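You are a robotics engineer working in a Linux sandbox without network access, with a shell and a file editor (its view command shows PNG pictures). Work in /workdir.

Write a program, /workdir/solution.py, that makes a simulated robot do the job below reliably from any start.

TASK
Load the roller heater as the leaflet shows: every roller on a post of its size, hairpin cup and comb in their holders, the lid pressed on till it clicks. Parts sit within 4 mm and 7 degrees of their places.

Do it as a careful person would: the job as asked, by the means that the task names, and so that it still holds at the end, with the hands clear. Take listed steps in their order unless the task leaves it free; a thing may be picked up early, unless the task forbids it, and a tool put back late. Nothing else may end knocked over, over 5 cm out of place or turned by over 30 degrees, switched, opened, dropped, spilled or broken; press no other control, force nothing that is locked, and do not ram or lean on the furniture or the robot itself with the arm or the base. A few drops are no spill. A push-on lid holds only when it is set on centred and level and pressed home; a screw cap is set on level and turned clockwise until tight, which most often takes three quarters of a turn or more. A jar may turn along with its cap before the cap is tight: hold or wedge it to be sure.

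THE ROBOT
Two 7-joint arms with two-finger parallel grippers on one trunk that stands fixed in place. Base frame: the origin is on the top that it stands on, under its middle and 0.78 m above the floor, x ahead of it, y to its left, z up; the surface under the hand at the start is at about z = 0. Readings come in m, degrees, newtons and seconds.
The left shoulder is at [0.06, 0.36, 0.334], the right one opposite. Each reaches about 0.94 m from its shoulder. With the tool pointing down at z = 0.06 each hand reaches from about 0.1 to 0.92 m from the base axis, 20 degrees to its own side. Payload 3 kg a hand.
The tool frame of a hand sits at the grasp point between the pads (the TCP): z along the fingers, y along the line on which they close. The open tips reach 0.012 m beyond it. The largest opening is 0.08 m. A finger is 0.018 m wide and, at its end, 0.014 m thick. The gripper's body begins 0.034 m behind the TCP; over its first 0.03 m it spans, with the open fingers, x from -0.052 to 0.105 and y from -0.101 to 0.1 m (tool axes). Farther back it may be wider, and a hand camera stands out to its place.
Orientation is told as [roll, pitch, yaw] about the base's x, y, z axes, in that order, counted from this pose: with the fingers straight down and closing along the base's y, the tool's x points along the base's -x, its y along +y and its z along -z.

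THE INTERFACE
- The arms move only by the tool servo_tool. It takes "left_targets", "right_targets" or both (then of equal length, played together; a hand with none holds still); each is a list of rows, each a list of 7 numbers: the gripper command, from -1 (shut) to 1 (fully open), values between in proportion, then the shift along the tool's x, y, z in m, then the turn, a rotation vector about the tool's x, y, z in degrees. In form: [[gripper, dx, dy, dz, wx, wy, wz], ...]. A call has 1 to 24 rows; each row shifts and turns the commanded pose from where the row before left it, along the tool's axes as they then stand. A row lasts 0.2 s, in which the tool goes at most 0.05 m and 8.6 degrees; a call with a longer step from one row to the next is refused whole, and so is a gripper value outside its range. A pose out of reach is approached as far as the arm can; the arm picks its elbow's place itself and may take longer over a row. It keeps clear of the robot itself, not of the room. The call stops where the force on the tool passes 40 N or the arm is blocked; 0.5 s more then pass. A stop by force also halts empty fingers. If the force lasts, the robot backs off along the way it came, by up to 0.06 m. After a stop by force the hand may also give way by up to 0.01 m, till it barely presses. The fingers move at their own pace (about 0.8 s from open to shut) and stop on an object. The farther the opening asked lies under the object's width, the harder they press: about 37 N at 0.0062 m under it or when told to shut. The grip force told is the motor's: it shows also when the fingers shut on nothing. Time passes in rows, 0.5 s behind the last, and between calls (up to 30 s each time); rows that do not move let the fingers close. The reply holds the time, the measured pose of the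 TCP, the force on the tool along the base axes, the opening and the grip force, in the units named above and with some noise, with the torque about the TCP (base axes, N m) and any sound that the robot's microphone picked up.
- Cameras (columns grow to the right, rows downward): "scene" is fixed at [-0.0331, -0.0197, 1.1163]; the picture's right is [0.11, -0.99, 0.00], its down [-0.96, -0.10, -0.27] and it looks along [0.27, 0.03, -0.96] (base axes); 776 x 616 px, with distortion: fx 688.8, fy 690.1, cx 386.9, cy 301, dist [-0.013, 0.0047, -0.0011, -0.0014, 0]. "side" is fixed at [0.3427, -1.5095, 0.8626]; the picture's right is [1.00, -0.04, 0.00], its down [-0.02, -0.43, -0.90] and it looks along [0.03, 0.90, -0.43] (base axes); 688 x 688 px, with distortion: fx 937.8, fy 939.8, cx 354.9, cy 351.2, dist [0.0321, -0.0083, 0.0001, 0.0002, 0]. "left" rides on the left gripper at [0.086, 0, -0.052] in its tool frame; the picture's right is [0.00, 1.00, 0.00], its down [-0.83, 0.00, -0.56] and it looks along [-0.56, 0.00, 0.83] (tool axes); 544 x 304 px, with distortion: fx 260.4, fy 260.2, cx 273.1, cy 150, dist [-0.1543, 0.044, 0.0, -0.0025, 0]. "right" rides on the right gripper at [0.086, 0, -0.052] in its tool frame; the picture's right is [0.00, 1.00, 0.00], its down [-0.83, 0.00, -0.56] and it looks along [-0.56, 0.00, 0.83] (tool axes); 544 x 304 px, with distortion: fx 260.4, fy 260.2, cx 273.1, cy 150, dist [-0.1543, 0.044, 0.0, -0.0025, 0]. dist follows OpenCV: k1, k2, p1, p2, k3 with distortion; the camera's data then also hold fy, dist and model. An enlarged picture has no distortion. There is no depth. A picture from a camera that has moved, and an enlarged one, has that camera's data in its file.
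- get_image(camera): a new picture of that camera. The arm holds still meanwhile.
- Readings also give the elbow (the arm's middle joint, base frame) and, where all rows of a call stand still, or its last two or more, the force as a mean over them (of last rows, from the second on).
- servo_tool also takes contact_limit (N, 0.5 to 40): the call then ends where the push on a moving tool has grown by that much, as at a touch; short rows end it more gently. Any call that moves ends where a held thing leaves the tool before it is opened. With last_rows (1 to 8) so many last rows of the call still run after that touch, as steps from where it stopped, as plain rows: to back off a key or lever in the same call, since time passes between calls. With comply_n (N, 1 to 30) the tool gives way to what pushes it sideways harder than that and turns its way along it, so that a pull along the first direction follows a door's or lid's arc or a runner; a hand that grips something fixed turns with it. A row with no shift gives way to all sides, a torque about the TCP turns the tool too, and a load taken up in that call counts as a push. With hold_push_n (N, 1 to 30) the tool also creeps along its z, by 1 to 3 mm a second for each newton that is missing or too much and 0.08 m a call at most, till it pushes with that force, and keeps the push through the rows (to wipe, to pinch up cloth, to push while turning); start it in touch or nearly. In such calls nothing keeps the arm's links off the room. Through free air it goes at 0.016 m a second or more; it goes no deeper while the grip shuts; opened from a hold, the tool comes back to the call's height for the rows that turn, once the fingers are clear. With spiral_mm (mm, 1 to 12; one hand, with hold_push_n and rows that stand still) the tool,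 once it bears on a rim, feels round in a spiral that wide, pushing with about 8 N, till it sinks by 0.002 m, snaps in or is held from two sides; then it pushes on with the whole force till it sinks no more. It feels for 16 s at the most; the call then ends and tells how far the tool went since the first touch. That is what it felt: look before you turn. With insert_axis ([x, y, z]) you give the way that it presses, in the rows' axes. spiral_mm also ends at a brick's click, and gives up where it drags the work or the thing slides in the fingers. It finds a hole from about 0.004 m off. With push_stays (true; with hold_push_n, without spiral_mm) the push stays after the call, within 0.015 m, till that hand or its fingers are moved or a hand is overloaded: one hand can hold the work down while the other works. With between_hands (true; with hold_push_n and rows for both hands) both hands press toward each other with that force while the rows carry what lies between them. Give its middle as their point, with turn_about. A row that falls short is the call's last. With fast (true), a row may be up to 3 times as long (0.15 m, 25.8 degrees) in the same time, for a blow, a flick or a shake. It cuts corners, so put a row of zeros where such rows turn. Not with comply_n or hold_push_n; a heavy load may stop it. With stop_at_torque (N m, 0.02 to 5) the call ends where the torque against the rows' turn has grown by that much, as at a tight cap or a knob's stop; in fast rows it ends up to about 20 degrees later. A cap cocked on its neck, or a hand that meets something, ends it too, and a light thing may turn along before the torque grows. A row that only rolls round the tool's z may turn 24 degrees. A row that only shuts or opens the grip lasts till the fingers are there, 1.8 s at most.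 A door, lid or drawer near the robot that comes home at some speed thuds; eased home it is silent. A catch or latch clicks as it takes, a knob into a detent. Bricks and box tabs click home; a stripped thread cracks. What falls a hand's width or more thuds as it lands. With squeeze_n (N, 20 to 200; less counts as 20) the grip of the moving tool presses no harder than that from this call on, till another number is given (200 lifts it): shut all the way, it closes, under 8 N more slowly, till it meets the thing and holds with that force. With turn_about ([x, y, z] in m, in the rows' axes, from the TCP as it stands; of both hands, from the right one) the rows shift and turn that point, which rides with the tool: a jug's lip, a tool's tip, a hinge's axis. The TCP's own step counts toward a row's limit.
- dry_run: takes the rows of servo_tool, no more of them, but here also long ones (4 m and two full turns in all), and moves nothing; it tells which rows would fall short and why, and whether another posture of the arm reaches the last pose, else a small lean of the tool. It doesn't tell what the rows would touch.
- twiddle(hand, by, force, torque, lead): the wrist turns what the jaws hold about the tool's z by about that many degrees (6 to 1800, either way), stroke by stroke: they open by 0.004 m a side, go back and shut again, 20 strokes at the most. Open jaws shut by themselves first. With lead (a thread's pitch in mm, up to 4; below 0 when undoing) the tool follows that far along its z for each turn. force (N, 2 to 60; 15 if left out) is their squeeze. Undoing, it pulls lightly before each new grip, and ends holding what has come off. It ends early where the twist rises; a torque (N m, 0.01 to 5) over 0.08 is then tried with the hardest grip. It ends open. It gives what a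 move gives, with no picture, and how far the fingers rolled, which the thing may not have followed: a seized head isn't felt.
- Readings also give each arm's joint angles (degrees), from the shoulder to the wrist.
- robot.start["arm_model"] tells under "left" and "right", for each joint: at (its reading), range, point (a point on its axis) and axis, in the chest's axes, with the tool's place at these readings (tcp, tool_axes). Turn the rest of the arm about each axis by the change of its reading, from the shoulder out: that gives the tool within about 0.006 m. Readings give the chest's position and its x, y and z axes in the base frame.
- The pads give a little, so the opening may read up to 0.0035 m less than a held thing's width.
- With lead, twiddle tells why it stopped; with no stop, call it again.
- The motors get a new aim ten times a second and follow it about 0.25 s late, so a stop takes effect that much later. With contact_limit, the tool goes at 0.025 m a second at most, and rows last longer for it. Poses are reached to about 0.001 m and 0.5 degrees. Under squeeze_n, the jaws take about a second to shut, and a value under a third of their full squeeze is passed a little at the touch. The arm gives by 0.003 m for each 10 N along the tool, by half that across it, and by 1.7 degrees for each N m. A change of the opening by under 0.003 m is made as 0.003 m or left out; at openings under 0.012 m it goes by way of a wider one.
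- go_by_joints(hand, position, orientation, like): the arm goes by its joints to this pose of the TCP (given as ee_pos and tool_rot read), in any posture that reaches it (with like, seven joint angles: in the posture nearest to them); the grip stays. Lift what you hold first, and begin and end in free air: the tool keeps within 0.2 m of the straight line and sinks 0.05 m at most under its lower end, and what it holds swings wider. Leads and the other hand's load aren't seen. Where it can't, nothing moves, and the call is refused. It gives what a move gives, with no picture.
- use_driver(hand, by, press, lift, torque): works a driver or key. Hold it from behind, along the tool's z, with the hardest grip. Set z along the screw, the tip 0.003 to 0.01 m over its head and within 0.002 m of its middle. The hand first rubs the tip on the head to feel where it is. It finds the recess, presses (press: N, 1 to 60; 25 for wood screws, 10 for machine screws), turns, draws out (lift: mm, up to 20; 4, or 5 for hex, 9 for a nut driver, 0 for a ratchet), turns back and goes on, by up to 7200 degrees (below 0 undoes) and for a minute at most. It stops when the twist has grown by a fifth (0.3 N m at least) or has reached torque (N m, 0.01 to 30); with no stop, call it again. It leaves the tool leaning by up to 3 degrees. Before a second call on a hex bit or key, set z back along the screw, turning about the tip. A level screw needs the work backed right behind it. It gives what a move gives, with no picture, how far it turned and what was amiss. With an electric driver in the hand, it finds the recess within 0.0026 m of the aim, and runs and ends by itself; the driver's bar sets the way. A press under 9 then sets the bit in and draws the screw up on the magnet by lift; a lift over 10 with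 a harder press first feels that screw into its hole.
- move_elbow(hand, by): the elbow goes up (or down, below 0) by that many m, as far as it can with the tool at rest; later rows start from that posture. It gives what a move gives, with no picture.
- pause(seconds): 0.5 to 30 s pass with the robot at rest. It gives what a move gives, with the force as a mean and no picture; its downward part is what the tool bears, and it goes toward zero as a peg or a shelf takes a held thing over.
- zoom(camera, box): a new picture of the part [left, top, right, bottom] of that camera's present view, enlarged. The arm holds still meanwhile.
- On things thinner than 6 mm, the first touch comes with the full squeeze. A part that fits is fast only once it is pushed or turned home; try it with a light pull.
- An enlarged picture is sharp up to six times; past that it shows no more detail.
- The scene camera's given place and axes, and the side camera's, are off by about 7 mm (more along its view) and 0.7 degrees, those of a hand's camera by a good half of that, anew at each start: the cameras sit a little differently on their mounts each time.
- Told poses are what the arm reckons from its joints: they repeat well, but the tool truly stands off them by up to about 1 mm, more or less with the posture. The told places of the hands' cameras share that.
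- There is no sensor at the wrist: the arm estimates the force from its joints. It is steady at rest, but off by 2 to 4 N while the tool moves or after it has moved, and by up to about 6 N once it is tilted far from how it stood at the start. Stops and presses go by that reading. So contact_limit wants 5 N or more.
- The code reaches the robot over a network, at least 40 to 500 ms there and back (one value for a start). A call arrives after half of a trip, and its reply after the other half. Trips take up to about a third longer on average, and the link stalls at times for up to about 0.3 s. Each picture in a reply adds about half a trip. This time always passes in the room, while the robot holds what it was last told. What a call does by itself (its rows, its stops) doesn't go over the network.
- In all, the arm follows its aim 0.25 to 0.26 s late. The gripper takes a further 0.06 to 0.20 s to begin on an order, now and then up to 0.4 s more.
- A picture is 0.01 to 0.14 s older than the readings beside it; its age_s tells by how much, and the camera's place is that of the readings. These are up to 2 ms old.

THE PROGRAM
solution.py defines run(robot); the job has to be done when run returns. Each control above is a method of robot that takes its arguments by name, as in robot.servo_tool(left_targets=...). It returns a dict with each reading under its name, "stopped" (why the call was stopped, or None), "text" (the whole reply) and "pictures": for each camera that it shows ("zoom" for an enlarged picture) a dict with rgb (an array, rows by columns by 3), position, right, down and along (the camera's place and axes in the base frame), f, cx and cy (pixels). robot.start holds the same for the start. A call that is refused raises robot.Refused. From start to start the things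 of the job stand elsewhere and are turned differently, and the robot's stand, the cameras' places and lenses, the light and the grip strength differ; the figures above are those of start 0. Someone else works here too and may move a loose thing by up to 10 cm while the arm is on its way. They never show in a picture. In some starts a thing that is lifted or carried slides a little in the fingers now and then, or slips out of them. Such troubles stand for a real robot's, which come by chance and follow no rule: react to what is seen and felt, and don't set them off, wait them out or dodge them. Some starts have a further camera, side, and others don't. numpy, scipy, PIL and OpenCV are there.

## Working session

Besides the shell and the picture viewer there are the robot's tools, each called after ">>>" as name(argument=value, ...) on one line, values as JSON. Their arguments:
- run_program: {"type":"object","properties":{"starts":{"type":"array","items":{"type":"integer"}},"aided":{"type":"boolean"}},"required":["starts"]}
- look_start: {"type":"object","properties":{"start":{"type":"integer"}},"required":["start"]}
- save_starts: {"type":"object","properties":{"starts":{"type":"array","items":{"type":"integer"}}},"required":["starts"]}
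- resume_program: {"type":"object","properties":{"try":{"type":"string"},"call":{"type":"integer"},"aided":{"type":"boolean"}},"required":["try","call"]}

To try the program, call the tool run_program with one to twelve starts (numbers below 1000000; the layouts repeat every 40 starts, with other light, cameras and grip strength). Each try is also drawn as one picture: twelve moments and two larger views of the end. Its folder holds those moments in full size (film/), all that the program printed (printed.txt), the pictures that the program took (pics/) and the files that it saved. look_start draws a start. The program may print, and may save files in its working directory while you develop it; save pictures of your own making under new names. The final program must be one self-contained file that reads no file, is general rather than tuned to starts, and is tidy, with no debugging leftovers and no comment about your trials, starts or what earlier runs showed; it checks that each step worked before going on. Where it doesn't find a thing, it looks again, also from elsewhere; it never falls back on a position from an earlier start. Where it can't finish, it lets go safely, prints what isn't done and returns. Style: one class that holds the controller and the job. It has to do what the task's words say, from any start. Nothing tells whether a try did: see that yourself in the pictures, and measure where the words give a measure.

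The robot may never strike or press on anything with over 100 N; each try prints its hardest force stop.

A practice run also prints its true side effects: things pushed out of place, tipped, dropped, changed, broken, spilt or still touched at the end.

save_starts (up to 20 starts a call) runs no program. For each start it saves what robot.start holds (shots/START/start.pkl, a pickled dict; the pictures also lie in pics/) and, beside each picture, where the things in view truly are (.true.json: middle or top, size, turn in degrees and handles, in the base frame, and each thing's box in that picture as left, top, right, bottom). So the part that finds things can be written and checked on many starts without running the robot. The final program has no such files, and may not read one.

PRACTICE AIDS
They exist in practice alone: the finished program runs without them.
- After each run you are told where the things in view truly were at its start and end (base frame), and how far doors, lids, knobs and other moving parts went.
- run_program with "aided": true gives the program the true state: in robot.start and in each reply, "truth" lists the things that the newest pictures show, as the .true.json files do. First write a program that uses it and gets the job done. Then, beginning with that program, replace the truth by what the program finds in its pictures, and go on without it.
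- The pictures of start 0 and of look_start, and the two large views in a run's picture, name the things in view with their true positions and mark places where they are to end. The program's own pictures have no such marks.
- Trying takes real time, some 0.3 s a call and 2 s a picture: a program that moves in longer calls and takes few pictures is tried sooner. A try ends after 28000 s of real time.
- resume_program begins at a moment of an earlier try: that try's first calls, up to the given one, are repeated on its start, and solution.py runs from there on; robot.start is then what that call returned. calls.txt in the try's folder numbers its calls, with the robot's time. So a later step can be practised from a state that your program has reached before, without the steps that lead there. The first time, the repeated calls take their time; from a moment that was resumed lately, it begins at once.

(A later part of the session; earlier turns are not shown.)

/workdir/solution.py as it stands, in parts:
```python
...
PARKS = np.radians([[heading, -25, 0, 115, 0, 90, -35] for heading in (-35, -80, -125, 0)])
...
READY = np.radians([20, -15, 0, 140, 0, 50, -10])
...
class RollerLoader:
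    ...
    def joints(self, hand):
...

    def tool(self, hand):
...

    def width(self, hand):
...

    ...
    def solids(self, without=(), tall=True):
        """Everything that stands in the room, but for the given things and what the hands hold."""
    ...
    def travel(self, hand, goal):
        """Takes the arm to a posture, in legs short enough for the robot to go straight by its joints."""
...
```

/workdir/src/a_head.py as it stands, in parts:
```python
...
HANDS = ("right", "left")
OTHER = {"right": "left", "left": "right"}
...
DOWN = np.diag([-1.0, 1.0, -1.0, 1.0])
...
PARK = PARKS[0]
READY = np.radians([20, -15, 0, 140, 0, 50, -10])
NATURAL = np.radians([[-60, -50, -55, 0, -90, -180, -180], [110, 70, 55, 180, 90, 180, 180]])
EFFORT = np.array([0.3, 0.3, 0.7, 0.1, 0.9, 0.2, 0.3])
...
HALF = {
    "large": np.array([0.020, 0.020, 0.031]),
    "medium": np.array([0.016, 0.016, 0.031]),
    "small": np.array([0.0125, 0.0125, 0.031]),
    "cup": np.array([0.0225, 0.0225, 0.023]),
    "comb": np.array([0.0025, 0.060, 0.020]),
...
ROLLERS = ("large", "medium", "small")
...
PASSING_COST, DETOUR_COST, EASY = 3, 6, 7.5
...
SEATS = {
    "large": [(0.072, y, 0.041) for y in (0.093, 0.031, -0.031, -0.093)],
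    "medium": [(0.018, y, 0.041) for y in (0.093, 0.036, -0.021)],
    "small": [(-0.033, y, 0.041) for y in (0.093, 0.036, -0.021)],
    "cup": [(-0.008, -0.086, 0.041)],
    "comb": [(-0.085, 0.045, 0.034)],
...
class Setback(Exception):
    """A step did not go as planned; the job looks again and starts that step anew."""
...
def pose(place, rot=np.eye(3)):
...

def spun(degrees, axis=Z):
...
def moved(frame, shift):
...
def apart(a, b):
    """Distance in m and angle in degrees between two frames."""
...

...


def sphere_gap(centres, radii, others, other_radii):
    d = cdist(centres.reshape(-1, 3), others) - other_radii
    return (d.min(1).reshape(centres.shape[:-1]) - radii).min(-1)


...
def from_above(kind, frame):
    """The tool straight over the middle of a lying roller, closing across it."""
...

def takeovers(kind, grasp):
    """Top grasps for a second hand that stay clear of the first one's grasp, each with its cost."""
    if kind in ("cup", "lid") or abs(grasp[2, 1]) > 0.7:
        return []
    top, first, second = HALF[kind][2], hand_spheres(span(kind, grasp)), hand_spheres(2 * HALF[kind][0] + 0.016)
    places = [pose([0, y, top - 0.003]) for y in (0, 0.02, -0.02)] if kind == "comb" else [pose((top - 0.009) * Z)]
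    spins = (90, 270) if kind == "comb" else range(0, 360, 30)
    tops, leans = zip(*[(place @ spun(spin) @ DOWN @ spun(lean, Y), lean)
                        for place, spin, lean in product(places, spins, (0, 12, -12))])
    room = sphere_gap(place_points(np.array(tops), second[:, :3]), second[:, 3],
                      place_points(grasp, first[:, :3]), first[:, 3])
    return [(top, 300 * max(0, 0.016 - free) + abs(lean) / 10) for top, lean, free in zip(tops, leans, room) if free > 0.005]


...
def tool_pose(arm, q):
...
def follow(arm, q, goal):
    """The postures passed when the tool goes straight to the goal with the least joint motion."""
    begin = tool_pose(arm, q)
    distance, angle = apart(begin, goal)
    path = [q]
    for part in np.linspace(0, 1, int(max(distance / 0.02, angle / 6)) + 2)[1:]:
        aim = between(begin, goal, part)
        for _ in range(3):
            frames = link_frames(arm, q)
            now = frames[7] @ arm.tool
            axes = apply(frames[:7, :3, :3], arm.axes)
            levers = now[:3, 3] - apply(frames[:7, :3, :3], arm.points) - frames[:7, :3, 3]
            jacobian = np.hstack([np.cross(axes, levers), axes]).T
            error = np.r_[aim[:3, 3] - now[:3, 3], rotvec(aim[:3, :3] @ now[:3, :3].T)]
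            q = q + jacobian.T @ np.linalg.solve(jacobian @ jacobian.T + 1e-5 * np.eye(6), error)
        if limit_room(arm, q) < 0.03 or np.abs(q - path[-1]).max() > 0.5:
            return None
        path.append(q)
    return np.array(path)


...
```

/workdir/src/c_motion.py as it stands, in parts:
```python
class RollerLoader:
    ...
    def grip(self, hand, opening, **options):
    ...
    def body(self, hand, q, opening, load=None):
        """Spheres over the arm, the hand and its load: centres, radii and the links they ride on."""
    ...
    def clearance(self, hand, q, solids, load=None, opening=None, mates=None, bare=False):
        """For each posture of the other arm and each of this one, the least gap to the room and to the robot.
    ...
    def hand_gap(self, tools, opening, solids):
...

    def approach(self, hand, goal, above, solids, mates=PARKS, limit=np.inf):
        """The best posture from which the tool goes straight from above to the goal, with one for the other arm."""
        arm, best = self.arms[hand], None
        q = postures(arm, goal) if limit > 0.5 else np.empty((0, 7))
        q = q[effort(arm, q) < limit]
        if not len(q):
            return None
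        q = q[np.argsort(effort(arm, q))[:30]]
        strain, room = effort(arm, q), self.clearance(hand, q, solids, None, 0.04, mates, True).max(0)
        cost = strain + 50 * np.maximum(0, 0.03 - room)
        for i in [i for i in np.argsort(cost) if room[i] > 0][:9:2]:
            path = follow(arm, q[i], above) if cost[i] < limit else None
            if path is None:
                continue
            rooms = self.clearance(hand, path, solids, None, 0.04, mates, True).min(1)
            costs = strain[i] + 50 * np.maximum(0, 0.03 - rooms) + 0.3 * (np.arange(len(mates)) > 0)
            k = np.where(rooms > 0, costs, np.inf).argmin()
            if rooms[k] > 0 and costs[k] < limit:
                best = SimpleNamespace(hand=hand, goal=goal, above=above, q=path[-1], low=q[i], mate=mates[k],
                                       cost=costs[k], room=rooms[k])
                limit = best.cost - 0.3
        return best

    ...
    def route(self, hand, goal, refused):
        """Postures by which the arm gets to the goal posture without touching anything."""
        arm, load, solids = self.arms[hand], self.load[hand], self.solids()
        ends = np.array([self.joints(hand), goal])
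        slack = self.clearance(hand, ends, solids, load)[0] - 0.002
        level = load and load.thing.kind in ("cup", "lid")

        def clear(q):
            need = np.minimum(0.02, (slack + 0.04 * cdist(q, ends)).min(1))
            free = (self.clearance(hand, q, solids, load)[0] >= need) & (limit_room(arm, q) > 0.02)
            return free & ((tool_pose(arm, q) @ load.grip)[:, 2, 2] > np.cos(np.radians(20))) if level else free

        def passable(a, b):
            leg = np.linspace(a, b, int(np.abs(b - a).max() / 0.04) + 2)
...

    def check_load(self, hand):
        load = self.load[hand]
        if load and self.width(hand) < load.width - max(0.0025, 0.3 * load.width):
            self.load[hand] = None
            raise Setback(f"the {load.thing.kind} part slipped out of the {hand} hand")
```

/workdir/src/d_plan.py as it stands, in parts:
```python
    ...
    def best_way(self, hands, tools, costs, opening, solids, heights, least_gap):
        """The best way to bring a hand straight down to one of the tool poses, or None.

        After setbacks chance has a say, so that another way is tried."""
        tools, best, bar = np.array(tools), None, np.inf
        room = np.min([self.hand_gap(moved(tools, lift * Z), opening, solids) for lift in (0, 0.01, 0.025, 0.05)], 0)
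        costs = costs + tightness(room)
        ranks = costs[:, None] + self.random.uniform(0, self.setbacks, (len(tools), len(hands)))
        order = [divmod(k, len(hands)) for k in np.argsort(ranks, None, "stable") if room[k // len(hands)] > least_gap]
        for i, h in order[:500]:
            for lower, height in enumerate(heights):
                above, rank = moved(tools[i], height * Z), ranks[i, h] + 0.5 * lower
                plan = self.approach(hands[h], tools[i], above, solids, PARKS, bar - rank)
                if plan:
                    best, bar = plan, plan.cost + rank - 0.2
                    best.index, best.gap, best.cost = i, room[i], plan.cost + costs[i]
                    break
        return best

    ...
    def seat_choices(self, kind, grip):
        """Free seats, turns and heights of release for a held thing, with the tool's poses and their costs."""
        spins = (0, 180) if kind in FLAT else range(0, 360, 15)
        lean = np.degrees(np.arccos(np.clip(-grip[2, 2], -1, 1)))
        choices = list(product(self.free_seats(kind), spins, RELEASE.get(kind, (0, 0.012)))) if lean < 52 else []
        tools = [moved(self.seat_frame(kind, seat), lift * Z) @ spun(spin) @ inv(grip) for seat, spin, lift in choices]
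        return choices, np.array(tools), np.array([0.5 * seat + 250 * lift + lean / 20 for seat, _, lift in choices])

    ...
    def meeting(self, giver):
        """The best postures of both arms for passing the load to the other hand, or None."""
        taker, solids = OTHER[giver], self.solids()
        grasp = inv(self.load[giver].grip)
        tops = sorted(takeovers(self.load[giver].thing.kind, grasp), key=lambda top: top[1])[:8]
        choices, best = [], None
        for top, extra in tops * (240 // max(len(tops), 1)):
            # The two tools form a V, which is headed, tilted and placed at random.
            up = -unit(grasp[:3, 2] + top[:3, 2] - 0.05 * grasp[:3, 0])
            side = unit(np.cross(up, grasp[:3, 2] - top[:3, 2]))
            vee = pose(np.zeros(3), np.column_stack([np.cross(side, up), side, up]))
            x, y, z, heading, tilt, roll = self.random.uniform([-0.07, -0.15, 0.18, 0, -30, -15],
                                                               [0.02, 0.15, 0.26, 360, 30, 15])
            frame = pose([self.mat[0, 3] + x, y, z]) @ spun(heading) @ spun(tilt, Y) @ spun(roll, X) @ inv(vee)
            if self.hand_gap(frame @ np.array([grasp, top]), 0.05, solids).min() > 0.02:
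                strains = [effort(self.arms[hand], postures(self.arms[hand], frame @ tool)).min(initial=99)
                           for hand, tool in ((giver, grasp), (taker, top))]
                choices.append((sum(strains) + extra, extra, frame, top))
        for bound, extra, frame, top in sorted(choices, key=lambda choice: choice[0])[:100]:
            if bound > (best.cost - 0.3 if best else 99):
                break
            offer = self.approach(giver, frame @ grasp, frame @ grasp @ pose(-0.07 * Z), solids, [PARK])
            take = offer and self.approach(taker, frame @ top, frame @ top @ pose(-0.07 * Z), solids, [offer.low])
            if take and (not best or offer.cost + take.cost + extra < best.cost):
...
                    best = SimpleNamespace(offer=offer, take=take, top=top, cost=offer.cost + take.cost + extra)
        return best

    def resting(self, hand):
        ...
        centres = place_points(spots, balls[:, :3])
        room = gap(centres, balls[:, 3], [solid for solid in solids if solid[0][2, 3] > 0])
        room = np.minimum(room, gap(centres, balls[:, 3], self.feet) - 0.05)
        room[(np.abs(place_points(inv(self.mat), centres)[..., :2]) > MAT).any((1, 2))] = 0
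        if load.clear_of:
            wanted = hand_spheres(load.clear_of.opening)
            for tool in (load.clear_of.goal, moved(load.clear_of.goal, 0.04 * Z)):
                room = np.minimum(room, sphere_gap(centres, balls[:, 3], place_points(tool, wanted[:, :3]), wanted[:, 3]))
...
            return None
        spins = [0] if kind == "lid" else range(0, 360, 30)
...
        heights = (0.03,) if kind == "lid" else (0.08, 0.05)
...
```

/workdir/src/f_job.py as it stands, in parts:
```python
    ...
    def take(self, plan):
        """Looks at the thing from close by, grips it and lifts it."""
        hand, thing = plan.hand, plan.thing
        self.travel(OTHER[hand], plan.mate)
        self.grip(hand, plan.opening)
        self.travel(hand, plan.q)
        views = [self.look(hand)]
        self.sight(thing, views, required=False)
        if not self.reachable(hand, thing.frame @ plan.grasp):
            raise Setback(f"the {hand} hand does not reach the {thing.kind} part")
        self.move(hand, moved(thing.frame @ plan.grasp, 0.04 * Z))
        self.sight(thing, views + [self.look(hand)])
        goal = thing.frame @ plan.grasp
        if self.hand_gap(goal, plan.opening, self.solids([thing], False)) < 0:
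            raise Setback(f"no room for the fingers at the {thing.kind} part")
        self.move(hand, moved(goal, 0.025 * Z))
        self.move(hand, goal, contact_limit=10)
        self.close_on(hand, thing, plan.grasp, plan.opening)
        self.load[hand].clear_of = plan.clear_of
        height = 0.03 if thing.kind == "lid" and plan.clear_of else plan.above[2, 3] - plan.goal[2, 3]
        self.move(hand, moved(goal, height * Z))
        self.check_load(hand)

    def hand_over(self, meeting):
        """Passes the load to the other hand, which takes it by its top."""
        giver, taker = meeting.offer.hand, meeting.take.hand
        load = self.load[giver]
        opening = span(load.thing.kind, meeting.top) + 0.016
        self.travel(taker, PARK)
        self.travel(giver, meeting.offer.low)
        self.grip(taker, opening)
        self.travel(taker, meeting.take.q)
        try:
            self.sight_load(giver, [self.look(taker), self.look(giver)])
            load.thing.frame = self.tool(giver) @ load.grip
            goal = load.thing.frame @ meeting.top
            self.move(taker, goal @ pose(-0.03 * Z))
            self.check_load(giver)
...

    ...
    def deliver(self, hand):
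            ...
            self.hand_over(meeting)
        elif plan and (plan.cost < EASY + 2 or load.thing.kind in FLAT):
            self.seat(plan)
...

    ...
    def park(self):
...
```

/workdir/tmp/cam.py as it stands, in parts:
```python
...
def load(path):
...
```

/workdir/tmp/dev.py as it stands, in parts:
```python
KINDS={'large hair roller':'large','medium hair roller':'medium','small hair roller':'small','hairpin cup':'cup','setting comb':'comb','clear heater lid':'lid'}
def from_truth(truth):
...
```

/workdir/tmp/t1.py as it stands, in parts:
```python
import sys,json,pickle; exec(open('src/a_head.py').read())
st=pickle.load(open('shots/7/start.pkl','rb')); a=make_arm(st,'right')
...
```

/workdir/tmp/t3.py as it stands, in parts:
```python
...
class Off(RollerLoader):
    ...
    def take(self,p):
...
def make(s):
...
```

```bash
cd /workdir && python - <<'E'
s=open('src/a_head.py').read()
s=s.replace('''def sphere_gap(''','''def tightness(room):
    """The cost of passing things so closely."""
    return 250 * np.maximum(0, 0.012 - room) + 700 * np.maximum(0, 0.005 - room)


def sphere_gap(''')
open('src/a_head.py','w').write(s)
s=open('src/d_plan.py').read()
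s=s.replace('250 * np.maximum(0, 0.012 - room)','tightness(room)')
s=s.replace('''            if take and (not best or offer.cost + take.cost + extra < best.cost):
                best = SimpleNamespace(offer=offer, take=take, top=top, cost=offer.cost + take.cost + extra)
''','''            if take and (not best or offer.cost + take.cost + extra < best.cost):
                ways_out = [self.clearance(a.hand, np.linspace(a.q, PARK, 30), solids, None, 0.05, [b.low]).min()
                            for a, b in ((offer, take), (take, offer))]
                if min(ways_out) > 0.01:
                    best = SimpleNamespace(offer=offer, take=take, top=top, cost=offer.cost + take.cost + extra)
''').replace("key=lambda choice: choice[0])[:40]","key=lambda choice: choice[0])[:100]")
a=s.index('        costs = 5 * norm(spots')
s=s[:a]+'''        costs = 4 * norm(spots[:, :3, 3] - old[:3, 3], axis=1) - 60 * np.minimum(room, 0.02 if kind == "lid" else 0.08)
        best = [i for i in np.argsort(costs) if room[i] > 0.008][:60]
        if not best:
            return None
        spins = [0] if kind == "lid" else range(0, 360, 30)
        frames = np.array([pose(spots[i, :3, 3]) @ spun(spin) @ pose((0, 0, 0), spots[i, :3, :3])
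                           for i in best for spin in spins])
        costs = np.repeat(costs[best], len(spins))
        if not axis[2]:
            again = frames @ pose(-0.019 * Z) @ from_above(kind, frames[0])
            costs = costs + tightness(self.hand_gap(again, 2 * height + 0.016, solids))
        heights = (0.03,) if kind == "lid" else (0.08, 0.05)
        return self.best_way([hand], frames @ inv(load.grip), costs, load.width + 0.012, solids, heights, 0.002)

'''
open('src/d_plan.py','w').write(s)
E
export OMP_NUM_THREADS=1 OPENBLAS_NUM_THREADS=1; (timeout 570 python tmp/t3.py 0 2 0 10 16 22 26 32 18 24 > tmp/o0.txt 2>&1 & timeout 570 python tmp/t3.py 1 2 3 11 37 13 33 22 10 > tmp/o1.txt 2>&1; wait); head -c 4000 tmp/o0.txt; head -c 4000 tmp/o1.txt
```

```text
0 seated 13 t 28   small [ 0.174 -0.24 ] LY  r c6.4 gap 10 room 60 lean 45 off [-0.004  0.     0.019] | SETDOWN [ 0.273 -0.209  0.022] 
  comb [0.252 0.38 ]   r c8.1 gap 11 room 38 lean 14 off [ 0.005 -0.052  0.017] | seat lift 0.006 r c4.4 gap 6 room 62 lean 12 
10 seated 13 t 23   medium [ 0.168 -0.268] LY  l c10.3 gap 5 room 6 lean 29 off [-0.001  0.    -0.019] 
16 seated 13 t 25   large [ 0.161 -0.058] LY  l c7.4 gap 17 room 33 lean 0 off [-0.001  0.     0.019] | SETDOWN [ 0.33  -0.12   0.029] 
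22 seated 13 t 28   large [ 0.111 -0.222] LY  l c11.0 gap 8 room 30 lean 18 off [-0.001  0.     0.   ] | SETDOWN [ 0.415 -0.29   0.029] 
  comb [0.21 0.32]   r c10.1 gap 21 room 30 lean 36 off [ 0.    -0.052  0.017] | seat lift 0.003 r c5.7 gap 6 room 20 lean 36 
26 seated 13 t 25   medium [ 0.166 -0.229] LY  l c9.8 gap 5 room 35 lean 18 off [-0.001  0.     0.019] | SETDOWN [ 0.285 -0.26   0.025] 
  small [ 0.197 -0.4  ]   r c8.2 gap 40 room 41 lean 48 | seat lift 0.012 r c8.0 gap 9 room 38 lean 48 
Setback: the right hand ended 110 mm from its goal (unreachable)
32 seated 13 t 26 
18 seated 13 t 23   small [ 0.179 -0.258] LY  r c6.4 gap 10 room 58 lean 45 off [-0.004  0.     0.019] | SETDOWN [ 0.27  -0.2    0.022] 
24 seated 13 t 24   small [ 0.178 -0.277] LY  r c6.5 gap 10 room 51 lean 45 off [-0.004  0.     0.019] | SETDOWN [ 0.285 -0.26   0.022] 
Setback: the right hand ended 30 mm from its goal (unreachable)
3 seated 13 t 29 
11 seated 13 t 35   medium [0.173 0.242] LY  r c8.1 gap 9 room 27 lean 9 off [-0.001  0.    -0.012] 
  medium [ 0.173 -0.157] LY  l c7.2 gap 13 room 37 lean 0 off [-0.001  0.    -0.012] | SETDOWN [ 0.45  -0.09   0.025] 
37 seated 13 t 27 
13 seated 13 t 29   medium [ 0.168 -0.266] LY  l c8.9 gap 11 room 31 lean 18 off [-0.001  0.     0.019] | SETDOWN [ 0.341 -0.172  0.025] 
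33 seated 13 t 26   medium [ 0.163 -0.261] LY  l c8.8 gap 11 room 35 lean 36 off [-0.001  0.     0.019] | SETDOWN [ 0.27  -0.2    0.025] 
Setback: the right hand ended 110 mm from its goal (unreachable)
NOWAY right large [[ 129.  -26. -135.  152.  -83.   26.  -44.]
 [  43.    5.   -2.  128.   35.   78. -132.]] [[0.008 0.1  ]] [0.378 0.806] [[ 0.423 -0.327  0.03 ]
 [ 0.326  0.004  0.24 ]] [-35. -25.   0. 115.   0.  90. -35.]
Setback: no clear way for the right arm
NOWAY right large [[ 129.  -26. -135.  152.  -83.   26.  -44.]
 [  22.  -21.   43.  152.   -5.   36.   27.]] [[0.008 0.133]] [0.378 0.38 ] [[ 0.423 -0.327  0.03 ]
 [ 0.278  0.014  0.249]] [-35. -25.   0. 115.   0.  90. -35.]
Setback: no clear way for the right arm
NOWAY right large [[ 129.  -26. -135.  152.  -83.   26.  -44.]
 [  66.    4.    0.  154.   -1.  -22.   17.]] [[0.008 0.086]] [0.378 0.192] [[ 0.423 -0.327  0.03 ]
 [ 0.273  0.126  0.23 ]] [-35. -25.   0. 115.   0.  90. -35.]
Setback: no clear way for the right arm
NOWAY right large [[ 129.  -26. -135.  152.  -83.   26.  -44.]
 [  37.   -6.   23.  150.  -16.   17.   17.]] [[0.008 0.095]] [0.378 0.412] [[ 0.423 -0.327  0.03 ]
 [ 0.305  0.06   0.218]] [-35. -25.   0. 115.   0.  90. -35.]
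Setback: no clear way for the right arm
NOWAY right large [[ 129.  -26. -135.  152.  -83.   26.  -44.]
 [  34.  -10.   -3.  156.   53.   66. -132.]] [[0.008 0.08 ]] [0.378 0.31 ] [[ 0.423 -0.327  0.03 ]
 [ 0.275 -0.087  0.201]] [-35. -25.   0. 115.   0.  90. -35.]
Setback: no clear way for the right arm
NOWAY right large [[ 129.  -26. -135.  152.  -83.   26.  -44.]
 [  44.    3.   -6.  142.   72.   75. -157.]] [[0.008 0.046]] [0.378 0.556] [[ 0.423 -0.327  0.03 ]
 [ 0.289  0.029  0.235]] [-35. -25.   0. 115.   0.  90. -35.]
Setback: no clear way for the right arm
NOWAY right large [[ 129.  -26. -135.  152.  -83.   26.  -44.]
 [  50.   -8.    7.  159.    2.    2.   27.]] [[0.008 0.095]] [0.378 0.265] [[ 0.423 -0.327  0.03 ]
 [ 0.323  0.029  0.221]] [-35. -25.   0. 115.   0.  90. -35.]
Setback: no clear way for the right arm
22 seated 3 t 40   large [ 0.111 -0.222] LY  l c11.0 gap 8 room 30 lean 18 off [-0.001  0.     0.   ] | SETDOWN [ 0.415 -0.31   0.029] 
10 seated 13 t 26   medium [ 0.168 -0.268] LY  l c13.3 gap 5 room 6 lean 29 off [-0.001 -0.     0.019] | SETDOWN [ 0.285 -0.3    0.025] 
```

```bash
cd /workdir && python - <<'E'
s=open('src/a_head.py').read()
s=s.replace('np.abs(q - path[-1]).max() > 0.5','np.abs(q - path[-1]).max() > 0.2')
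s=s.replace('''def takeovers(''','''def viewpoint(target, distance, spin, lean):
    """A tool pose from which the hand's camera looks at the target."""
    return pose(target) @ spun(spin) @ DOWN @ spun(lean, Y) @ pose(-LENS - distance * GAZE)


def takeovers(''')
s=s.replace('''NATURAL = ''','''LENS, GAZE = np.array([0.086, 0, -0.052]), np.array([-0.5, 0, 0.866])
NATURAL = ''')
open('src/a_head.py','w').write(s)
s=open('src/d_plan.py').read()
s=s.replace('lean / 20 for seat','lean / 12 for seat')
open('src/d_plan.py','w').write(s)
s=open('src/f_job.py').read()
s=s.replace('plan.cost < EASY + 2','plan.cost < EASY + DETOUR_COST')
open('src/f_job.py','w').write(s)
E
cat > tmp/x4.py <<'E'
import time, pickle
np.set_printoptions(precision=4,suppress=True,linewidth=200)
class Dev(RollerLoader):
    def call(self, control, **a):
        r=super().call(control,**a)
        h=a.get('hand') or ('left' if 'left_targets' in a else 'right' if 'right_targets' in a else None)
        o={k:v for k,v in a.items() if 'targets' not in k and k not in('like','position','orientation','hand')}
        if control=='dry_run': pass
        elif h: print(f"  {control[:5]} {h[0]} {o} t={r['time_s']} p={r[h+'_ee_pos']} rot={r[h+'_tool_rot']} F={r[h+'_contact_force']} T={r[h+'_wrist_torque']} w={r[h+'_gripper_width']} g={r[h+'_grasp_force']} stop={r['stopped']}",[l for l in r['text'].split('\n') if 'heard' in l.lower() or 'click' in l.lower()])
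        return r
    def snap(self,cam,tag,box=None):
        r=self.call('zoom',camera=cam,box=box) if box else self.call('get_image',camera=cam)
        self.shots.append(dict(tag=tag,cam=cam,pic=r['pictures']['zoom' if box else cam],truth=r.get('truth'),tools={h:self.tool(h) for h in HANDS},q={h:self.joints(h) for h in HANDS},w={h:self.width(h) for h in HANDS},loads={h:(l.thing.kind,l.grip) for h,l in self.load.items() if l}))
        print('  SNAP',len(self.shots)-1,tag); return r
    def look(self,h): return self.snap(h,self.tag)
    def sight(self,thing,views,required=True):
        c=[t for t in from_truth(views[-1]['truth'])[1] if t.kind==thing.kind]
        f=min(c,key=lambda t:apart(t.frame,thing.frame)[0]).frame if c else None
        if f is None or apart(f,thing.frame)[0]>.01:
            if required: raise Setback('moved')
    def sight_heater(self,v): pass
    def sight_load(self,h,views):
        l=self.load[h]; c=[t for t in views[-1]['truth'] if KINDS.get(t['name'])==l.thing.kind]; f=self.tool(h)@l.grip
        if c: t=min(c,key=lambda t:norm(t['centre']-f[:3,3])); print('  INHAND',l.thing.kind,t['centre']-f[:3,3],t['tilt'],t['yaw'])
    def inspect(self,t): pass
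    def survey(self):
        r=self.snap('scene','survey'); H,T=from_truth(r['truth']); print('  HEATER',H[:3,3]-self.heater[:3,3])
        for t in T:
            rel=(inv(self.heater)@t.frame)[:3,3]
            for i,s in enumerate(SEATS[t.kind]):
                e=rel-s-HALF[t.kind][2]*Z
                if norm(e)<.012: t.seat=i; print('  SEATED',t.kind,i,e) if t.kind not in ROLLERS else 0
        self.things=T; n=sum(t.seat is not None for t in T)
        if n in (0,7,11,12,13) and n not in self.zoomed:
            self.zoomed.add(n); p=r['pictures']['scene']
            for y in (.3,0,-.3):
                c=np.array([p['right'],p['down'],p['along']])@(self.mat[:3,3]+[-.02,y,.03]-p['position']); u,v=p['cx']+p['f']*c[0]/c[2],p['cy']+p['f']*c[1]/c[2]; d=p['f']*.24/c[2]; Hh,W=p['rgb'].shape[:2]
                self.snap('scene',f'tile {n}',[int(max(0,u-d)),int(max(0,v-d)),int(min(W,u+d)),int(min(Hh,v+d))])
    def take(self,p):
        print('TAKE',p.thing.kind,p.thing.frame[:3,3],p.hand,p.cost,p.gap,'aside' if p.clear_of else ''); self.tag='take '+p.thing.kind; super().take(p)
    def seat(self,p):
        print('SEAT',p.hand,p.seat,p.lift,p.cost,p.gap); self.tag='seat '+self.load[p.hand].thing.kind; super().seat(p); self.snap(p.hand,'after')
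    def press_home(self,h):
        self.snap(h,'lid down'); super().press_home(h); print(self.state['text'])
    def hand_over(self,m): self.tag='meet'; super().hand_over(m)
    def prepare(self):
        self.shots=[]; self.zoomed=set()
        self.heater,self.things=from_truth(self.state['truth']); self.mat=self.heater@pose([.03,0,0]); self.park()
        for h in HANDS:
            for d,spin,lean in ((.32,0,0),(.24,70,-15),(.3,180,15),(.22,-70,15),(.26,180,-20)):
                g=[viewpoint(self.heater[:3,3]+.04*Z,d,spin+e,lean) for e in (0,20,-20,40,-40)]
                p=self.best_way([h],g,np.array([0,.5,.5,1,1]),.08,self.solids(),(0,),.02)
                if p: self.travel(OTHER[h],p.mate); self.travel(h,p.q); self.snap(h,'calib')
            self.park()
def run(robot):
    d=Dev(robot)
    try: d.run()
    finally: pickle.dump(d.shots,open('shots.pkl','wb'))
E
cat src/*.py tmp/dev.py tmp/x4.py > solution.py && python -c "import solution"
```

```text
(no output)
```

>>> run_program(starts=[17,21], aided=true)

```text
start 17: the program ran to its end; ended at 428 s after 296 calls; force stops 0; side effects: hr small1 is still touched; picture: runs/012_start17/film.png
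truly, at the start (base frame, m): roller heater middle [0.345, 0.09, 0.052], turned -90.0 degrees; large hair roller middle [0.26, -0.249, 0.04], turned -90.0 degrees; large hair roller middle [0.332, -0.105, 0.04], turned -90.0 degrees; large hair roller middle [0.404, -0.177, 0.04], turned -90.0 degrees; large hair roller middle [0.476, -0.105, 0.04], turned -90.0 degrees; medium hair roller middle [0.153, -0.166, 0.031], turned 178.0 degrees; medium hair roller middle [0.332, -0.249, 0.04], turned -90.0 degrees; medium hair roller middle [0.476, -0.177, 0.04], turned -90.0 degrees; small hair roller middle [0.26, -0.177, 0.04], turned -90.0 degrees; small hair roller middle [0.294, -0.339, 0.04], turned -90.0 degrees; small hair roller middle [0.404, -0.105, 0.04], turned -90.0 degrees; hairpin cup middle [0.404, -0.249, 0.032], turned -90.0 degrees; setting comb middle [0.26, 0.37, 0.029], turned -90.0 degrees; clear heater lid middle [0.405, 0.392, 0.062], turned -90.0 degrees; iron heat dial middle [0.495, -0.435, 0.085], turned to 0.0 degrees (shut 0.0, open 270.0); iron middle [0.48, -0.435, 0.082], turned 0.0 degrees
truly, at the end (base frame, m): roller heater middle [0.345, 0.09, 0.052], turned -90.0 degrees; large hair roller middle [0.417, 0.182, 0.081], turned -60.0 degrees; large hair roller middle [0.417, 0.122, 0.081], turned -75.0 degrees; large hair roller middle [0.417, 0.059, 0.081], turned -16.0 degrees; large hair roller middle [0.417, -0.003, 0.081], turned -90.0 degrees; medium hair roller middle [0.363, 0.126, 0.081], turned -122.0 degrees; medium hair roller middle [0.363, 0.183, 0.081], turned -30.0 degrees; medium hair roller middle [0.364, 0.069, 0.081], turned 45.0 degrees; small hair roller middle [0.313, 0.125, 0.081], turned -1.0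 degrees; small hair roller middle [0.294, -0.339, 0.159], turned -90.0 degrees; small hair roller middle [0.404, -0.105, 0.04], turned -90.0 degrees; hairpin cup middle [0.404, -0.249, 0.032], turned -90.0 degrees; setting comb middle [0.26, 0.37, 0.029], turned -90.0 degrees; clear heater lid middle [0.405, 0.392, 0.062], turned -90.0 degrees; iron heat dial middle [0.495, -0.435, 0.085], turned to 0.0 degrees (shut 0.0, open 270.0); iron middle [0.48, -0.435, 0.082], turned 0.0 degrees
truly, parts that move: iron heat dial turns from 0 (shut) to 270 (open) degrees: 0 at the start, 0 to 0 on the way, 0 at the end; case lid turns from 0 (shut) to 102 (open) degrees: 102 at the start, 102 to 102 on the way, 102 at the end
_joints was refused: it found no way there; nothing moved
SEAT left 2 0 2.373339683754697 0.009996893141854896
  go_by r {} t=397.9 p=[0.422, -0.5235, 0.614] rot=[-3.0, -3.1, 3.4] F=[-1.0, 1.1, -0.9] T=[-0.07, 0.07, 0.06] w=0.038 g=0.1 stop=None []
  go_by r {} t=400.0 p=[0.4518, -0.5097, 0.6539] rot=[-1.4, -7.3, 13.1] F=[-0.2, 1.1, -0.7] T=[-0.11, 0.06, -0.08] w=0.038 g=0.1 stop=None []
  go_by r {} t=402.3 p=[0.3989, -0.5978, 0.611] rot=[-0.2, -0.2, 0.0] F=[-0.1, 0.6, 0.2] T=[0.07, 0.15, 0.03] w=0.038 g=0.1 stop=None []
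Setback: go_by_joints was refused: it found no way there; nothing moved
SEAT left 2 0 2.9032024774974285 0.009996893141854896
  go_by r {} t=405.1 p=[0.459, -0.5765, 0.5719] rot=[-2.3, 2.1, -0.6] F=[0.1, 0.5, -0.3] T=[0.08, 0.09, 0.06] w=0.038 g=0.0 stop=None []
  go_by r {} t=407.2 p=[0.53, -0.4816, 0.5798] rot=[-6.0, -0.6, 15.4] F=[-1.5, -0.1, 0.2] T=[0.01, -0.11, 0.09] w=0.038 g=0.1 stop=None []
  go_by r {} t=409.8 p=[0.5328, -0.4915, 0.562] rot=[-0.7, -3.9, 15.6] F=[-0.5, 1.1, -0.2] T=[-0.22, -0.06, 0.11] w=0.038 g=0.1 stop=None []
Setback: go_by_joints was refused: it found no way there; nothing moved
SEAT left 2 0 2.9032024774974285 0.009996893141854896
  go_by r {} t=411.8 p=[0.3979, -0.598, 0.5707] rot=[0.2, -0.2, -0.2] F=[0.1, 1.2, 0.4] T=[0.05, 0.19, 0.09] w=0.038 g=0.0 stop=None []
  go_by r {} t=414.4 p=[0.4829, -0.5161, 0.5209] rot=[-1.6, -1.5, 8.5] F=[-0.5, 1.3, -0.7] T=[0.02, 0.07, 0.01] w=0.038 g=0.1 stop=None []
  go_by r {} t=417.0 p=[0.4068, -0.5427, 0.454] rot=[11.6, 3.2, -1.8] F=[-0.8, 0.9, -0.3] T=[-0.13, 0.03, 0.06] w=0.038 g=0.0 stop=None []
  go_by r {} t=419.3 p=[0.4089, -0.5511, 0.4936] rot=[11.6, 3.2, -1.8] F=[-1.2, 1.1, -1.4] T=[0.01, 0.2, 0.01] w=0.038 g=0.0 stop=None []
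Setback: go_by_joints was refused: it found no way there; nothing moved
SEAT left 2 0 2.5052799723078722 0.009996893141854885
  go_by r {} t=421.4 p=[0.4038, -0.575, 0.5516] rot=[5.7, 1.4, -1.1] F=[-0.9, 0.6, -0.3] T=[-0.04, 0.07, 0.12] w=0.038 g=0.1 stop=None []
  go_by r {} t=423.1 p=[0.4075, -0.574, 0.6491] rot=[-10.7, -13.8, 0.4] F=[0.1, 0.5, -0.6] T=[0.09, 0.08, 0.15] w=0.038 g=0.1 stop=None []
  go_by r {} t=425.7 p=[0.4578, -0.4757, 0.6041] rot=[-7.7, 0.0, 14.8] F=[0.2, 0.4, -1.1] T=[0.05, 0.04, 0.34] w=0.038 g=0.1 stop=None []
  go_by r {} t=427.6 p=[0.4331, -0.6091, 0.6248] rot=[-7.5, -2.9, 4.6] F=[0.1, 0.5, -0.1] T=[0.01, 0.02, 0.14] w=0.038 g=0.0 stop=None []
Setback: go_by_joints was refused: it found no way there; nothing moved

start 21: the program ran to its end; ended at 95 s after 86 calls; force stops 0; side effects: hr large0 is still touched; picture: runs/012_start21/film.png
truly, at the start (base frame, m): roller heater middle [0.295, 0.04, 0.052], turned -90.0 degrees; large hair roller middle [0.267, -0.334, 0.04], turned 163.0 degrees; large hair roller middle [0.282, -0.155, 0.04], turned -90.0 degrees; large hair roller middle [0.354, -0.227, 0.04], turned -90.0 degrees; large hair roller middle [0.426, -0.155, 0.04], turned -90.0 degrees; medium hair roller middle [0.21, -0.155, 0.04], turned -90.0 degrees; medium hair roller middle [0.283, -0.298, 0.04], turned -89.0 degrees; medium hair roller middle [0.426, -0.227, 0.04], turned -90.0 degrees; small hair roller middle [0.192, -0.392, 0.04], turned -127.0 degrees; small hair roller middle [0.146, -0.193, 0.031], turned -121.0 degrees; small hair roller middle [0.354, -0.155, 0.04], turned -90.0 degrees; hairpin cup middle [0.354, -0.299, 0.032], turned -90.0 degrees; setting comb middle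 [0.21, 0.32, 0.029], turned -90.0 degrees; clear heater lid middle [0.355, 0.342, 0.062], turned -90.0 degrees; iron heat dial middle [0.445, -0.485, 0.085], turned to 0.0 degrees (shut 0.0, open 270.0); leaflet middle [0.61, 0.04, 0.133], turned -90.0 degrees
truly, at the end (base frame, m): roller heater middle [0.295, 0.04, 0.052], turned -90.0 degrees; large hair roller middle [0.266, -0.333, 0.159], turned 163.0 degrees; large hair roller middle [0.282, -0.155, 0.04], turned -90.0 degrees; large hair roller middle [0.354, -0.227, 0.04], turned -90.0 degrees; large hair roller middle [0.426, -0.155, 0.04], turned -90.0 degrees; medium hair roller middle [0.21, -0.155, 0.04], turned -90.0 degrees; medium hair roller middle [0.283, -0.298, 0.04], turned -89.0 degrees; medium hair roller middle [0.426, -0.227, 0.04], turned -90.0 degrees; small hair roller middle [0.192, -0.392, 0.04], turned -127.0 degrees; small hair roller middle [0.146, -0.193, 0.031], turned -121.0 degrees; small hair roller middle [0.354, -0.155, 0.04], turned -90.0 degrees; hairpin cup middle [0.354, -0.299, 0.032], turned -90.0 degrees; setting comb middle [0.21, 0.32, 0.029], turned -90.0 degrees; clear heater lid middle [0.355, 0.342, 0.062], turned -90.0 degrees; iron heat dial middle [0.445, -0.485, 0.085], turned to 0.0 degrees (shut 0.0, open 270.0); iron middle [0.43, -0.485, 0.082], turned 0.0 degrees
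truly, parts that move: iron heat dial turns from 0 (shut) to 270 (open) degrees: 0 at the start, 0 to 0 on the way, 0 at the end; case lid turns from 0 (shut) to 102 (open) degrees: 102 at the start, 102 to 102 on the way, 102 at the end
27943948342964 0.015287608590550431 
  go_by r {} t=67.0 p=[-0.1772, -0.6974, 0.5304] rot=[0.0, 0.0, -90.2] F=[0.8, -0.6, 1.8] T=[0.11, 0.04, -0.12] w=0.08 g=0.0 stop=None []
  servo l {} t=68.0 p=[0.399, 0.5971, 0.5306] rot=[-0.1, -0.1, 0.2] F=[3.5, -1.6, -1.5] T=[0.04, 0.33, -0.11] w=0.056 g=0.1 stop=None []
  go_by l {} t=70.7 p=[0.5976, 0.0826, 0.4005] rot=[3.8, 2.8, -69.3] F=[2.2, 2.3, 0.3] T=[-0.29, 0.34, 0.17] w=0.056 g=0.1 stop=None []
  go_by l {} t=73.3 p=[0.2678, -0.3339, 0.1359] rot=[0.1, 0.0, -135.0] F=[1.8, -0.1, -0.2] T=[-0.11, 0.3, 0.01] w=0.056 g=0.1 stop=None []
  SNAP 14 take large
  servo l {} t=75.3 p=[0.2668, -0.3342, 0.1004] rot=[0.1, 0.0, -135.0] F=[1.5, 1.2, 0.6] T=[-0.17, 0.11, 0.01] w=0.056 g=0.1 stop=None []
  SNAP 15 take large
  servo l {} t=76.2 p=[0.2668, -0.3346, 0.0852] rot=[0.1, 0.0, -135.0] F=[1.7, 1.2, -0.3] T=[-0.3, 0.25, 0.06] w=0.056 g=0.2 stop=None []
  servo l {'contact_limit': 10} t=77.8 p=[0.2669, -0.3346, 0.0601] rot=[0.1, 0.0, -135.0] F=[2.0, 0.9, 1.0] T=[-0.32, 0.31, 0.26] w=0.056 g=0.1 stop=None []
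  servo l {'squeeze_n': 40} t=79.3 p=[0.2668, -0.3346, 0.0602] rot=[0.1, 0.0, -135.0] F=[2.1, 1.0, 0.9] T=[-0.3, 0.3, 0.26] w=0.0396 g=24.3 stop=None []
  servo l {} t=80.7 p=[0.2665, -0.3334, 0.1358] rot=[0.1, 0.0, -135.0] F=[1.0, 0.5, -1.7] T=[-0.2, 0.1, -0.06] w=0.0396 g=23.9 stop=None []
SEAT left 0 0 0.5387171067895362 0.01153716869885249
Setback: go_by_joints was refused: it found no way there; nothing moved
  servo l {} t=83.9 p=[0.2659, -0.3332, 0.1796] rot=[0.1, 0.0, -135.0] F=[1.7, -0.5, -2.0] T=[-0.09, 0.24, 0.15] w=0.0396 g=23.4 stop=None []
SEAT left 0 0 0.5934185555114754 0.011537168698852487
Setback: go_by_joints was refused: it found no way there; nothing moved
SEAT left 0 0 0.5387171067895362 0.01153716869885249
Setback: go_by_joints was refused: it found no way there; nothing moved
SEAT left 1 0 1.0971062406994483 0.011537168698852487
Setback: go_by_joints was refused: it found no way there; nothing moved
SEAT left 0 0 1.0833613009456764 0.011537168698852476
Setback: go_by_joints was refused: it found no way there; nothing moved
SEAT left 0 0 0.5387171067895362 0.01153716869885249
Setback: go_by_joints was refused: it found no way there; nothing moved
SEAT left 0 0 0.5387171067895362 0.01153716869885249
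Setback: go_by_joints was refused: it found no way there; nothing moved
SEAT left 0 0 0.9986724184317957 0.01153716869885249
Setback: go_by_joints was refused: it found no way there; nothing moved
```

```bash
cd /workdir && grep -n "go_by" runs/012_start21/calls.txt | sed -n 14,30p | cut -c1-330; tail -3 runs/012_start21/calls.txt | cut -c1-300; grep -n -B12 -m1 "Setback" runs/012_start17/printed.txt | cut -c1-170; cat > tmp/e4.py <<'E'
import sys; sys.argv=['x']; exec(open('tmp/t3.py').read().split("if __name__")[0])
for run,s in (('012_start21',21),('012_start17',17)):
    S=pickle.load(open(f'runs/{run}/shots.pkl','rb')); R=make(s); q=S[-1]['q']; print({h:np.degrees(q[h]).round() for h in q})
    ql=follow(R.arms['left'],q['left'],moved(tool_pose(R.arms['left'],q['left']),.08*Z))[-1]
    o,sz,lk=R.body('left',ql,.04)
    for a in range(-125,-30,10):
        p=PARK.copy(); p[0]=np.radians(a); c,r,l=R.body('right',p,.04); D=cdist(c,o)-r[:,None]-sz; D[l==0]=1
        i,j=np.unravel_index(D.argmin(),D.shape); print(a,'%.3f'%D.min(),l[i],lk[j],c[i],o[j])
E
python tmp/e4.py
```

```text
24:24 50.9 s go_by_joints
26:26 55.1 s go_by_joints
28:28 56.6 s go_by_joints
29:29 60.0 s go_by_joints
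34:34 67.0 s go_by_joints
36:36 70.7 s go_by_joints
37:37 73.3 s go_by_joints
44 79.3 s servo_tool
45 80.7 s servo_tool
46 83.9 s servo_tool
78-  servo r {} t=131.1 p=[0.4167, 0.1201, 0.1506] rot=[-0.1, -0.1, 59.8] F=[-1.1, 0.5, -1.2] T=[-0.14, -0.02, 0.03] w=0.0456 g=0.0 stop=None []
79-  SNAP 22 after
80-  go_by r {} t=134.7 p=[0.6001, -0.2727, 0.3997] rot=[0.0, 0.0, 29.9] F=[-0.7, 1.6, -0.2] T=[-0.3, -0.04, 0.07] w=0.0456 g=0.1 stop=None []
81-  go_by r {} t=137.0 p=[0.398, -0.597, 0.5304] rot=[-0.1, 0.1, -0.1] F=[-0.4, 0.7, -0.3] T=[-0.12, 0.12, 0.09] w=0.0456 g=0.0 stop=None []
82-  SNAP 23 survey
83-  HEATER [0. 0. 0.]
84-TAKE large [ 0.404 -0.177  0.04 ] right 1.466761416709034 0.013097885516097231 
85-  servo r {} t=140.1 p=[0.3981, -0.597, 0.5312] rot=[-0.1, 0.1, -0.1] F=[-0.4, 0.9, -0.7] T=[-0.14, 0.11, 0.06] w=0.0564 g=0.0 stop=None []
86-  go_by r {} t=142.8 p=[0.4042, -0.1768, 0.1696] rot=[0.0, 0.1, 30.2] F=[0.1, 0.5, -0.2] T=[-0.02, 0.23, 0.15] w=0.0564 g=0.1 stop=None []
87-  SNAP 24 take large
88-  servo r {} t=144.8 p=[0.4037, -0.1772, 0.1004] rot=[0.1, 0.2, 30.1] F=[-0.7, 1.5, -0.3] T=[-0.22, -0.08, 0.01] w=0.0564 g=0.0 stop=None []
89-  SNAP 25 take large
90:Setback: moved
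{'right': array([-120.,  -25.,   -4.,  115.,   -2.,   90.,  -33.]), 'left': array([ 59.,  49.,  18.,  82., -18.,  52., -52.])}
-125 0.008 2 5 [ 0.089 -0.319  0.441] [ 0.175 -0.259  0.388]
-115 0.012 2 5 [ 0.081 -0.315  0.441] [ 0.175 -0.259  0.388]
-105 0.017 2 5 [ 0.073 -0.312  0.441] [ 0.175 -0.259  0.388]
-95 0.018 1 5 [ 0.13  -0.366  0.334] [ 0.175 -0.259  0.388]
-85 0.008 1 5 [ 0.13  -0.354  0.334] [ 0.175 -0.259  0.388]
-75 -0.000 1 5 [ 0.128 -0.342  0.334] [ 0.175 -0.259  0.388]
-65 -0.006 1 5 [ 0.123 -0.33   0.334] [ 0.175 -0.259  0.388]
-55 -0.010 1 5 [ 0.117 -0.32   0.334] [ 0.175 -0.259  0.388]
-45 -0.011 1 5 [ 0.11  -0.31   0.334] [ 0.175 -0.259  0.388]
-35 -0.008 1 5 [ 0.1   -0.303  0.334] [ 0.175 -0.259  0.388]
{'right': array([ -0., -25.,   0., 115.,   0.,  90., -35.]), 'left': array([ 42.,  60.,  44.,  75., -43.,  61., -89.])}
-125 0.043 2 5 [ 0.089 -0.319  0.442] [ 0.215 -0.251  0.387]
-115 0.048 2 5 [ 0.081 -0.315  0.442] [ 0.215 -0.251  0.387]
-105 0.053 1 5 [ 0.128 -0.378  0.334] [ 0.215 -0.251  0.387]
-95 0.043 1 5 [ 0.13  -0.366  0.334] [ 0.215 -0.251  0.387]
-85 0.034 1 5 [ 0.13  -0.354  0.334] [ 0.215 -0.251  0.387]
-75 0.027 1 5 [ 0.128 -0.342  0.334] [ 0.215 -0.251  0.387]
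-65 0.022 1 5 [ 0.123 -0.331  0.334] [ 0.215 -0.251  0.387]
-55 0.021 1 5 [ 0.117 -0.32   0.334] [ 0.215 -0.251  0.387]
-45 0.022 1 5 [ 0.11  -0.311  0.334] [ 0.215 -0.251  0.387]
-35 0.027 1 5 [ 0.1   -0.303  0.334] [ 0.215 -0.251  0.387]
```

```bash
cd /workdir && python - <<'E'
s=open('src/d_plan.py').read()
s=s.replace('''                plan = self.approach(hands[h], tools[i], above, solids, PARKS, bar - rank)
''','''                mates = [self.joints(OTHER[hands[h]]), *PARKS] if self.load[hands[h]] else PARKS
                plan = self.approach(hands[h], tools[i], above, solids, mates, bar - rank)
''')
open('src/d_plan.py','w').write(s)
s=open('src/c_motion.py').read()
s=s.replace('''        level = load and''','''        if slack[1] < -0.008:
            raise Setback(f"the {hand} arm has no room where it is to go")
        level = load and''')
s=s.replace('''    def check_load(''','''    def arrange(self, hand, goal, mate):
        """Brings the other arm to the posture mate and then this one to its goal."""
        other = OTHER[hand]
        if np.abs(mate - self.joints(other)).max() > 0.03:
            if self.clearance(other, np.linspace(self.joints(other), mate, 20), []).min() < 0.01:
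                self.travel(hand, READY)
            self.travel(other, mate)
        self.travel(hand, goal)

    def check_load(''')
s=s.replace('def approach(self, hand, goal, above, solids, mates=PARKS,','def approach(self, hand, goal, above, solids, mates,')
open('src/c_motion.py','w').write(s)
s=open('src/f_job.py').read()
s=s.replace('''        self.travel(OTHER[hand], plan.mate)
        self.grip(hand, plan.opening)
        self.travel(hand, plan.q)
''','''        self.grip(hand, plan.opening)
        self.arrange(hand, plan.q, plan.mate)
''')
s=s.replace('''        self.travel(OTHER[hand], plan.mate)
        self.travel(hand, plan.q)
''','''        self.arrange(hand, plan.q, plan.mate)
''')
s=s.replace('''        self.travel(taker, PARK)
        self.travel(giver, meeting.offer.low)
''','''        self.arrange(giver, meeting.offer.low, PARK)
''')
open('src/f_job.py','w').write(s)
s=open('tmp/x4.py').read()
s=s.replace("if p: self.travel(OTHER[h],p.mate); self.travel(h,p.q);","if p: self.arrange(h,p.q,p.mate);")
s=s.replace("        elif h: print(","        elif h and (control!='go_by_joints' or r['stopped']): print(")
s=s.replace("    finally: pickle","    finally: sys.stdout=sys.__stdout__; pickle").replace("def run(robot):\n","def run(robot):\n    import sys; sys.stdout=open('log.txt','w',buffering=1)\n")
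open('tmp/x4.py','w').write(s)
E
cat src/*.py tmp/dev.py tmp/x4.py > solution.py && python -c "import solution" && python tmp/t3.py 0 2 21
```

```text
21 seated 13 t 24   small [ 0.192 -0.392]   l c9.4 gap 17 room 23 lean 36 | seat lift 0.012 l c11.7 gap 3 room 69 lean 36 
  comb [0.21 0.32]   r c11.3 gap 21 room 30 lean 36 off [ 0.    -0.052  0.017] | seat lift 0.003 r c6.9 gap 6 room 20 lean 36 
```

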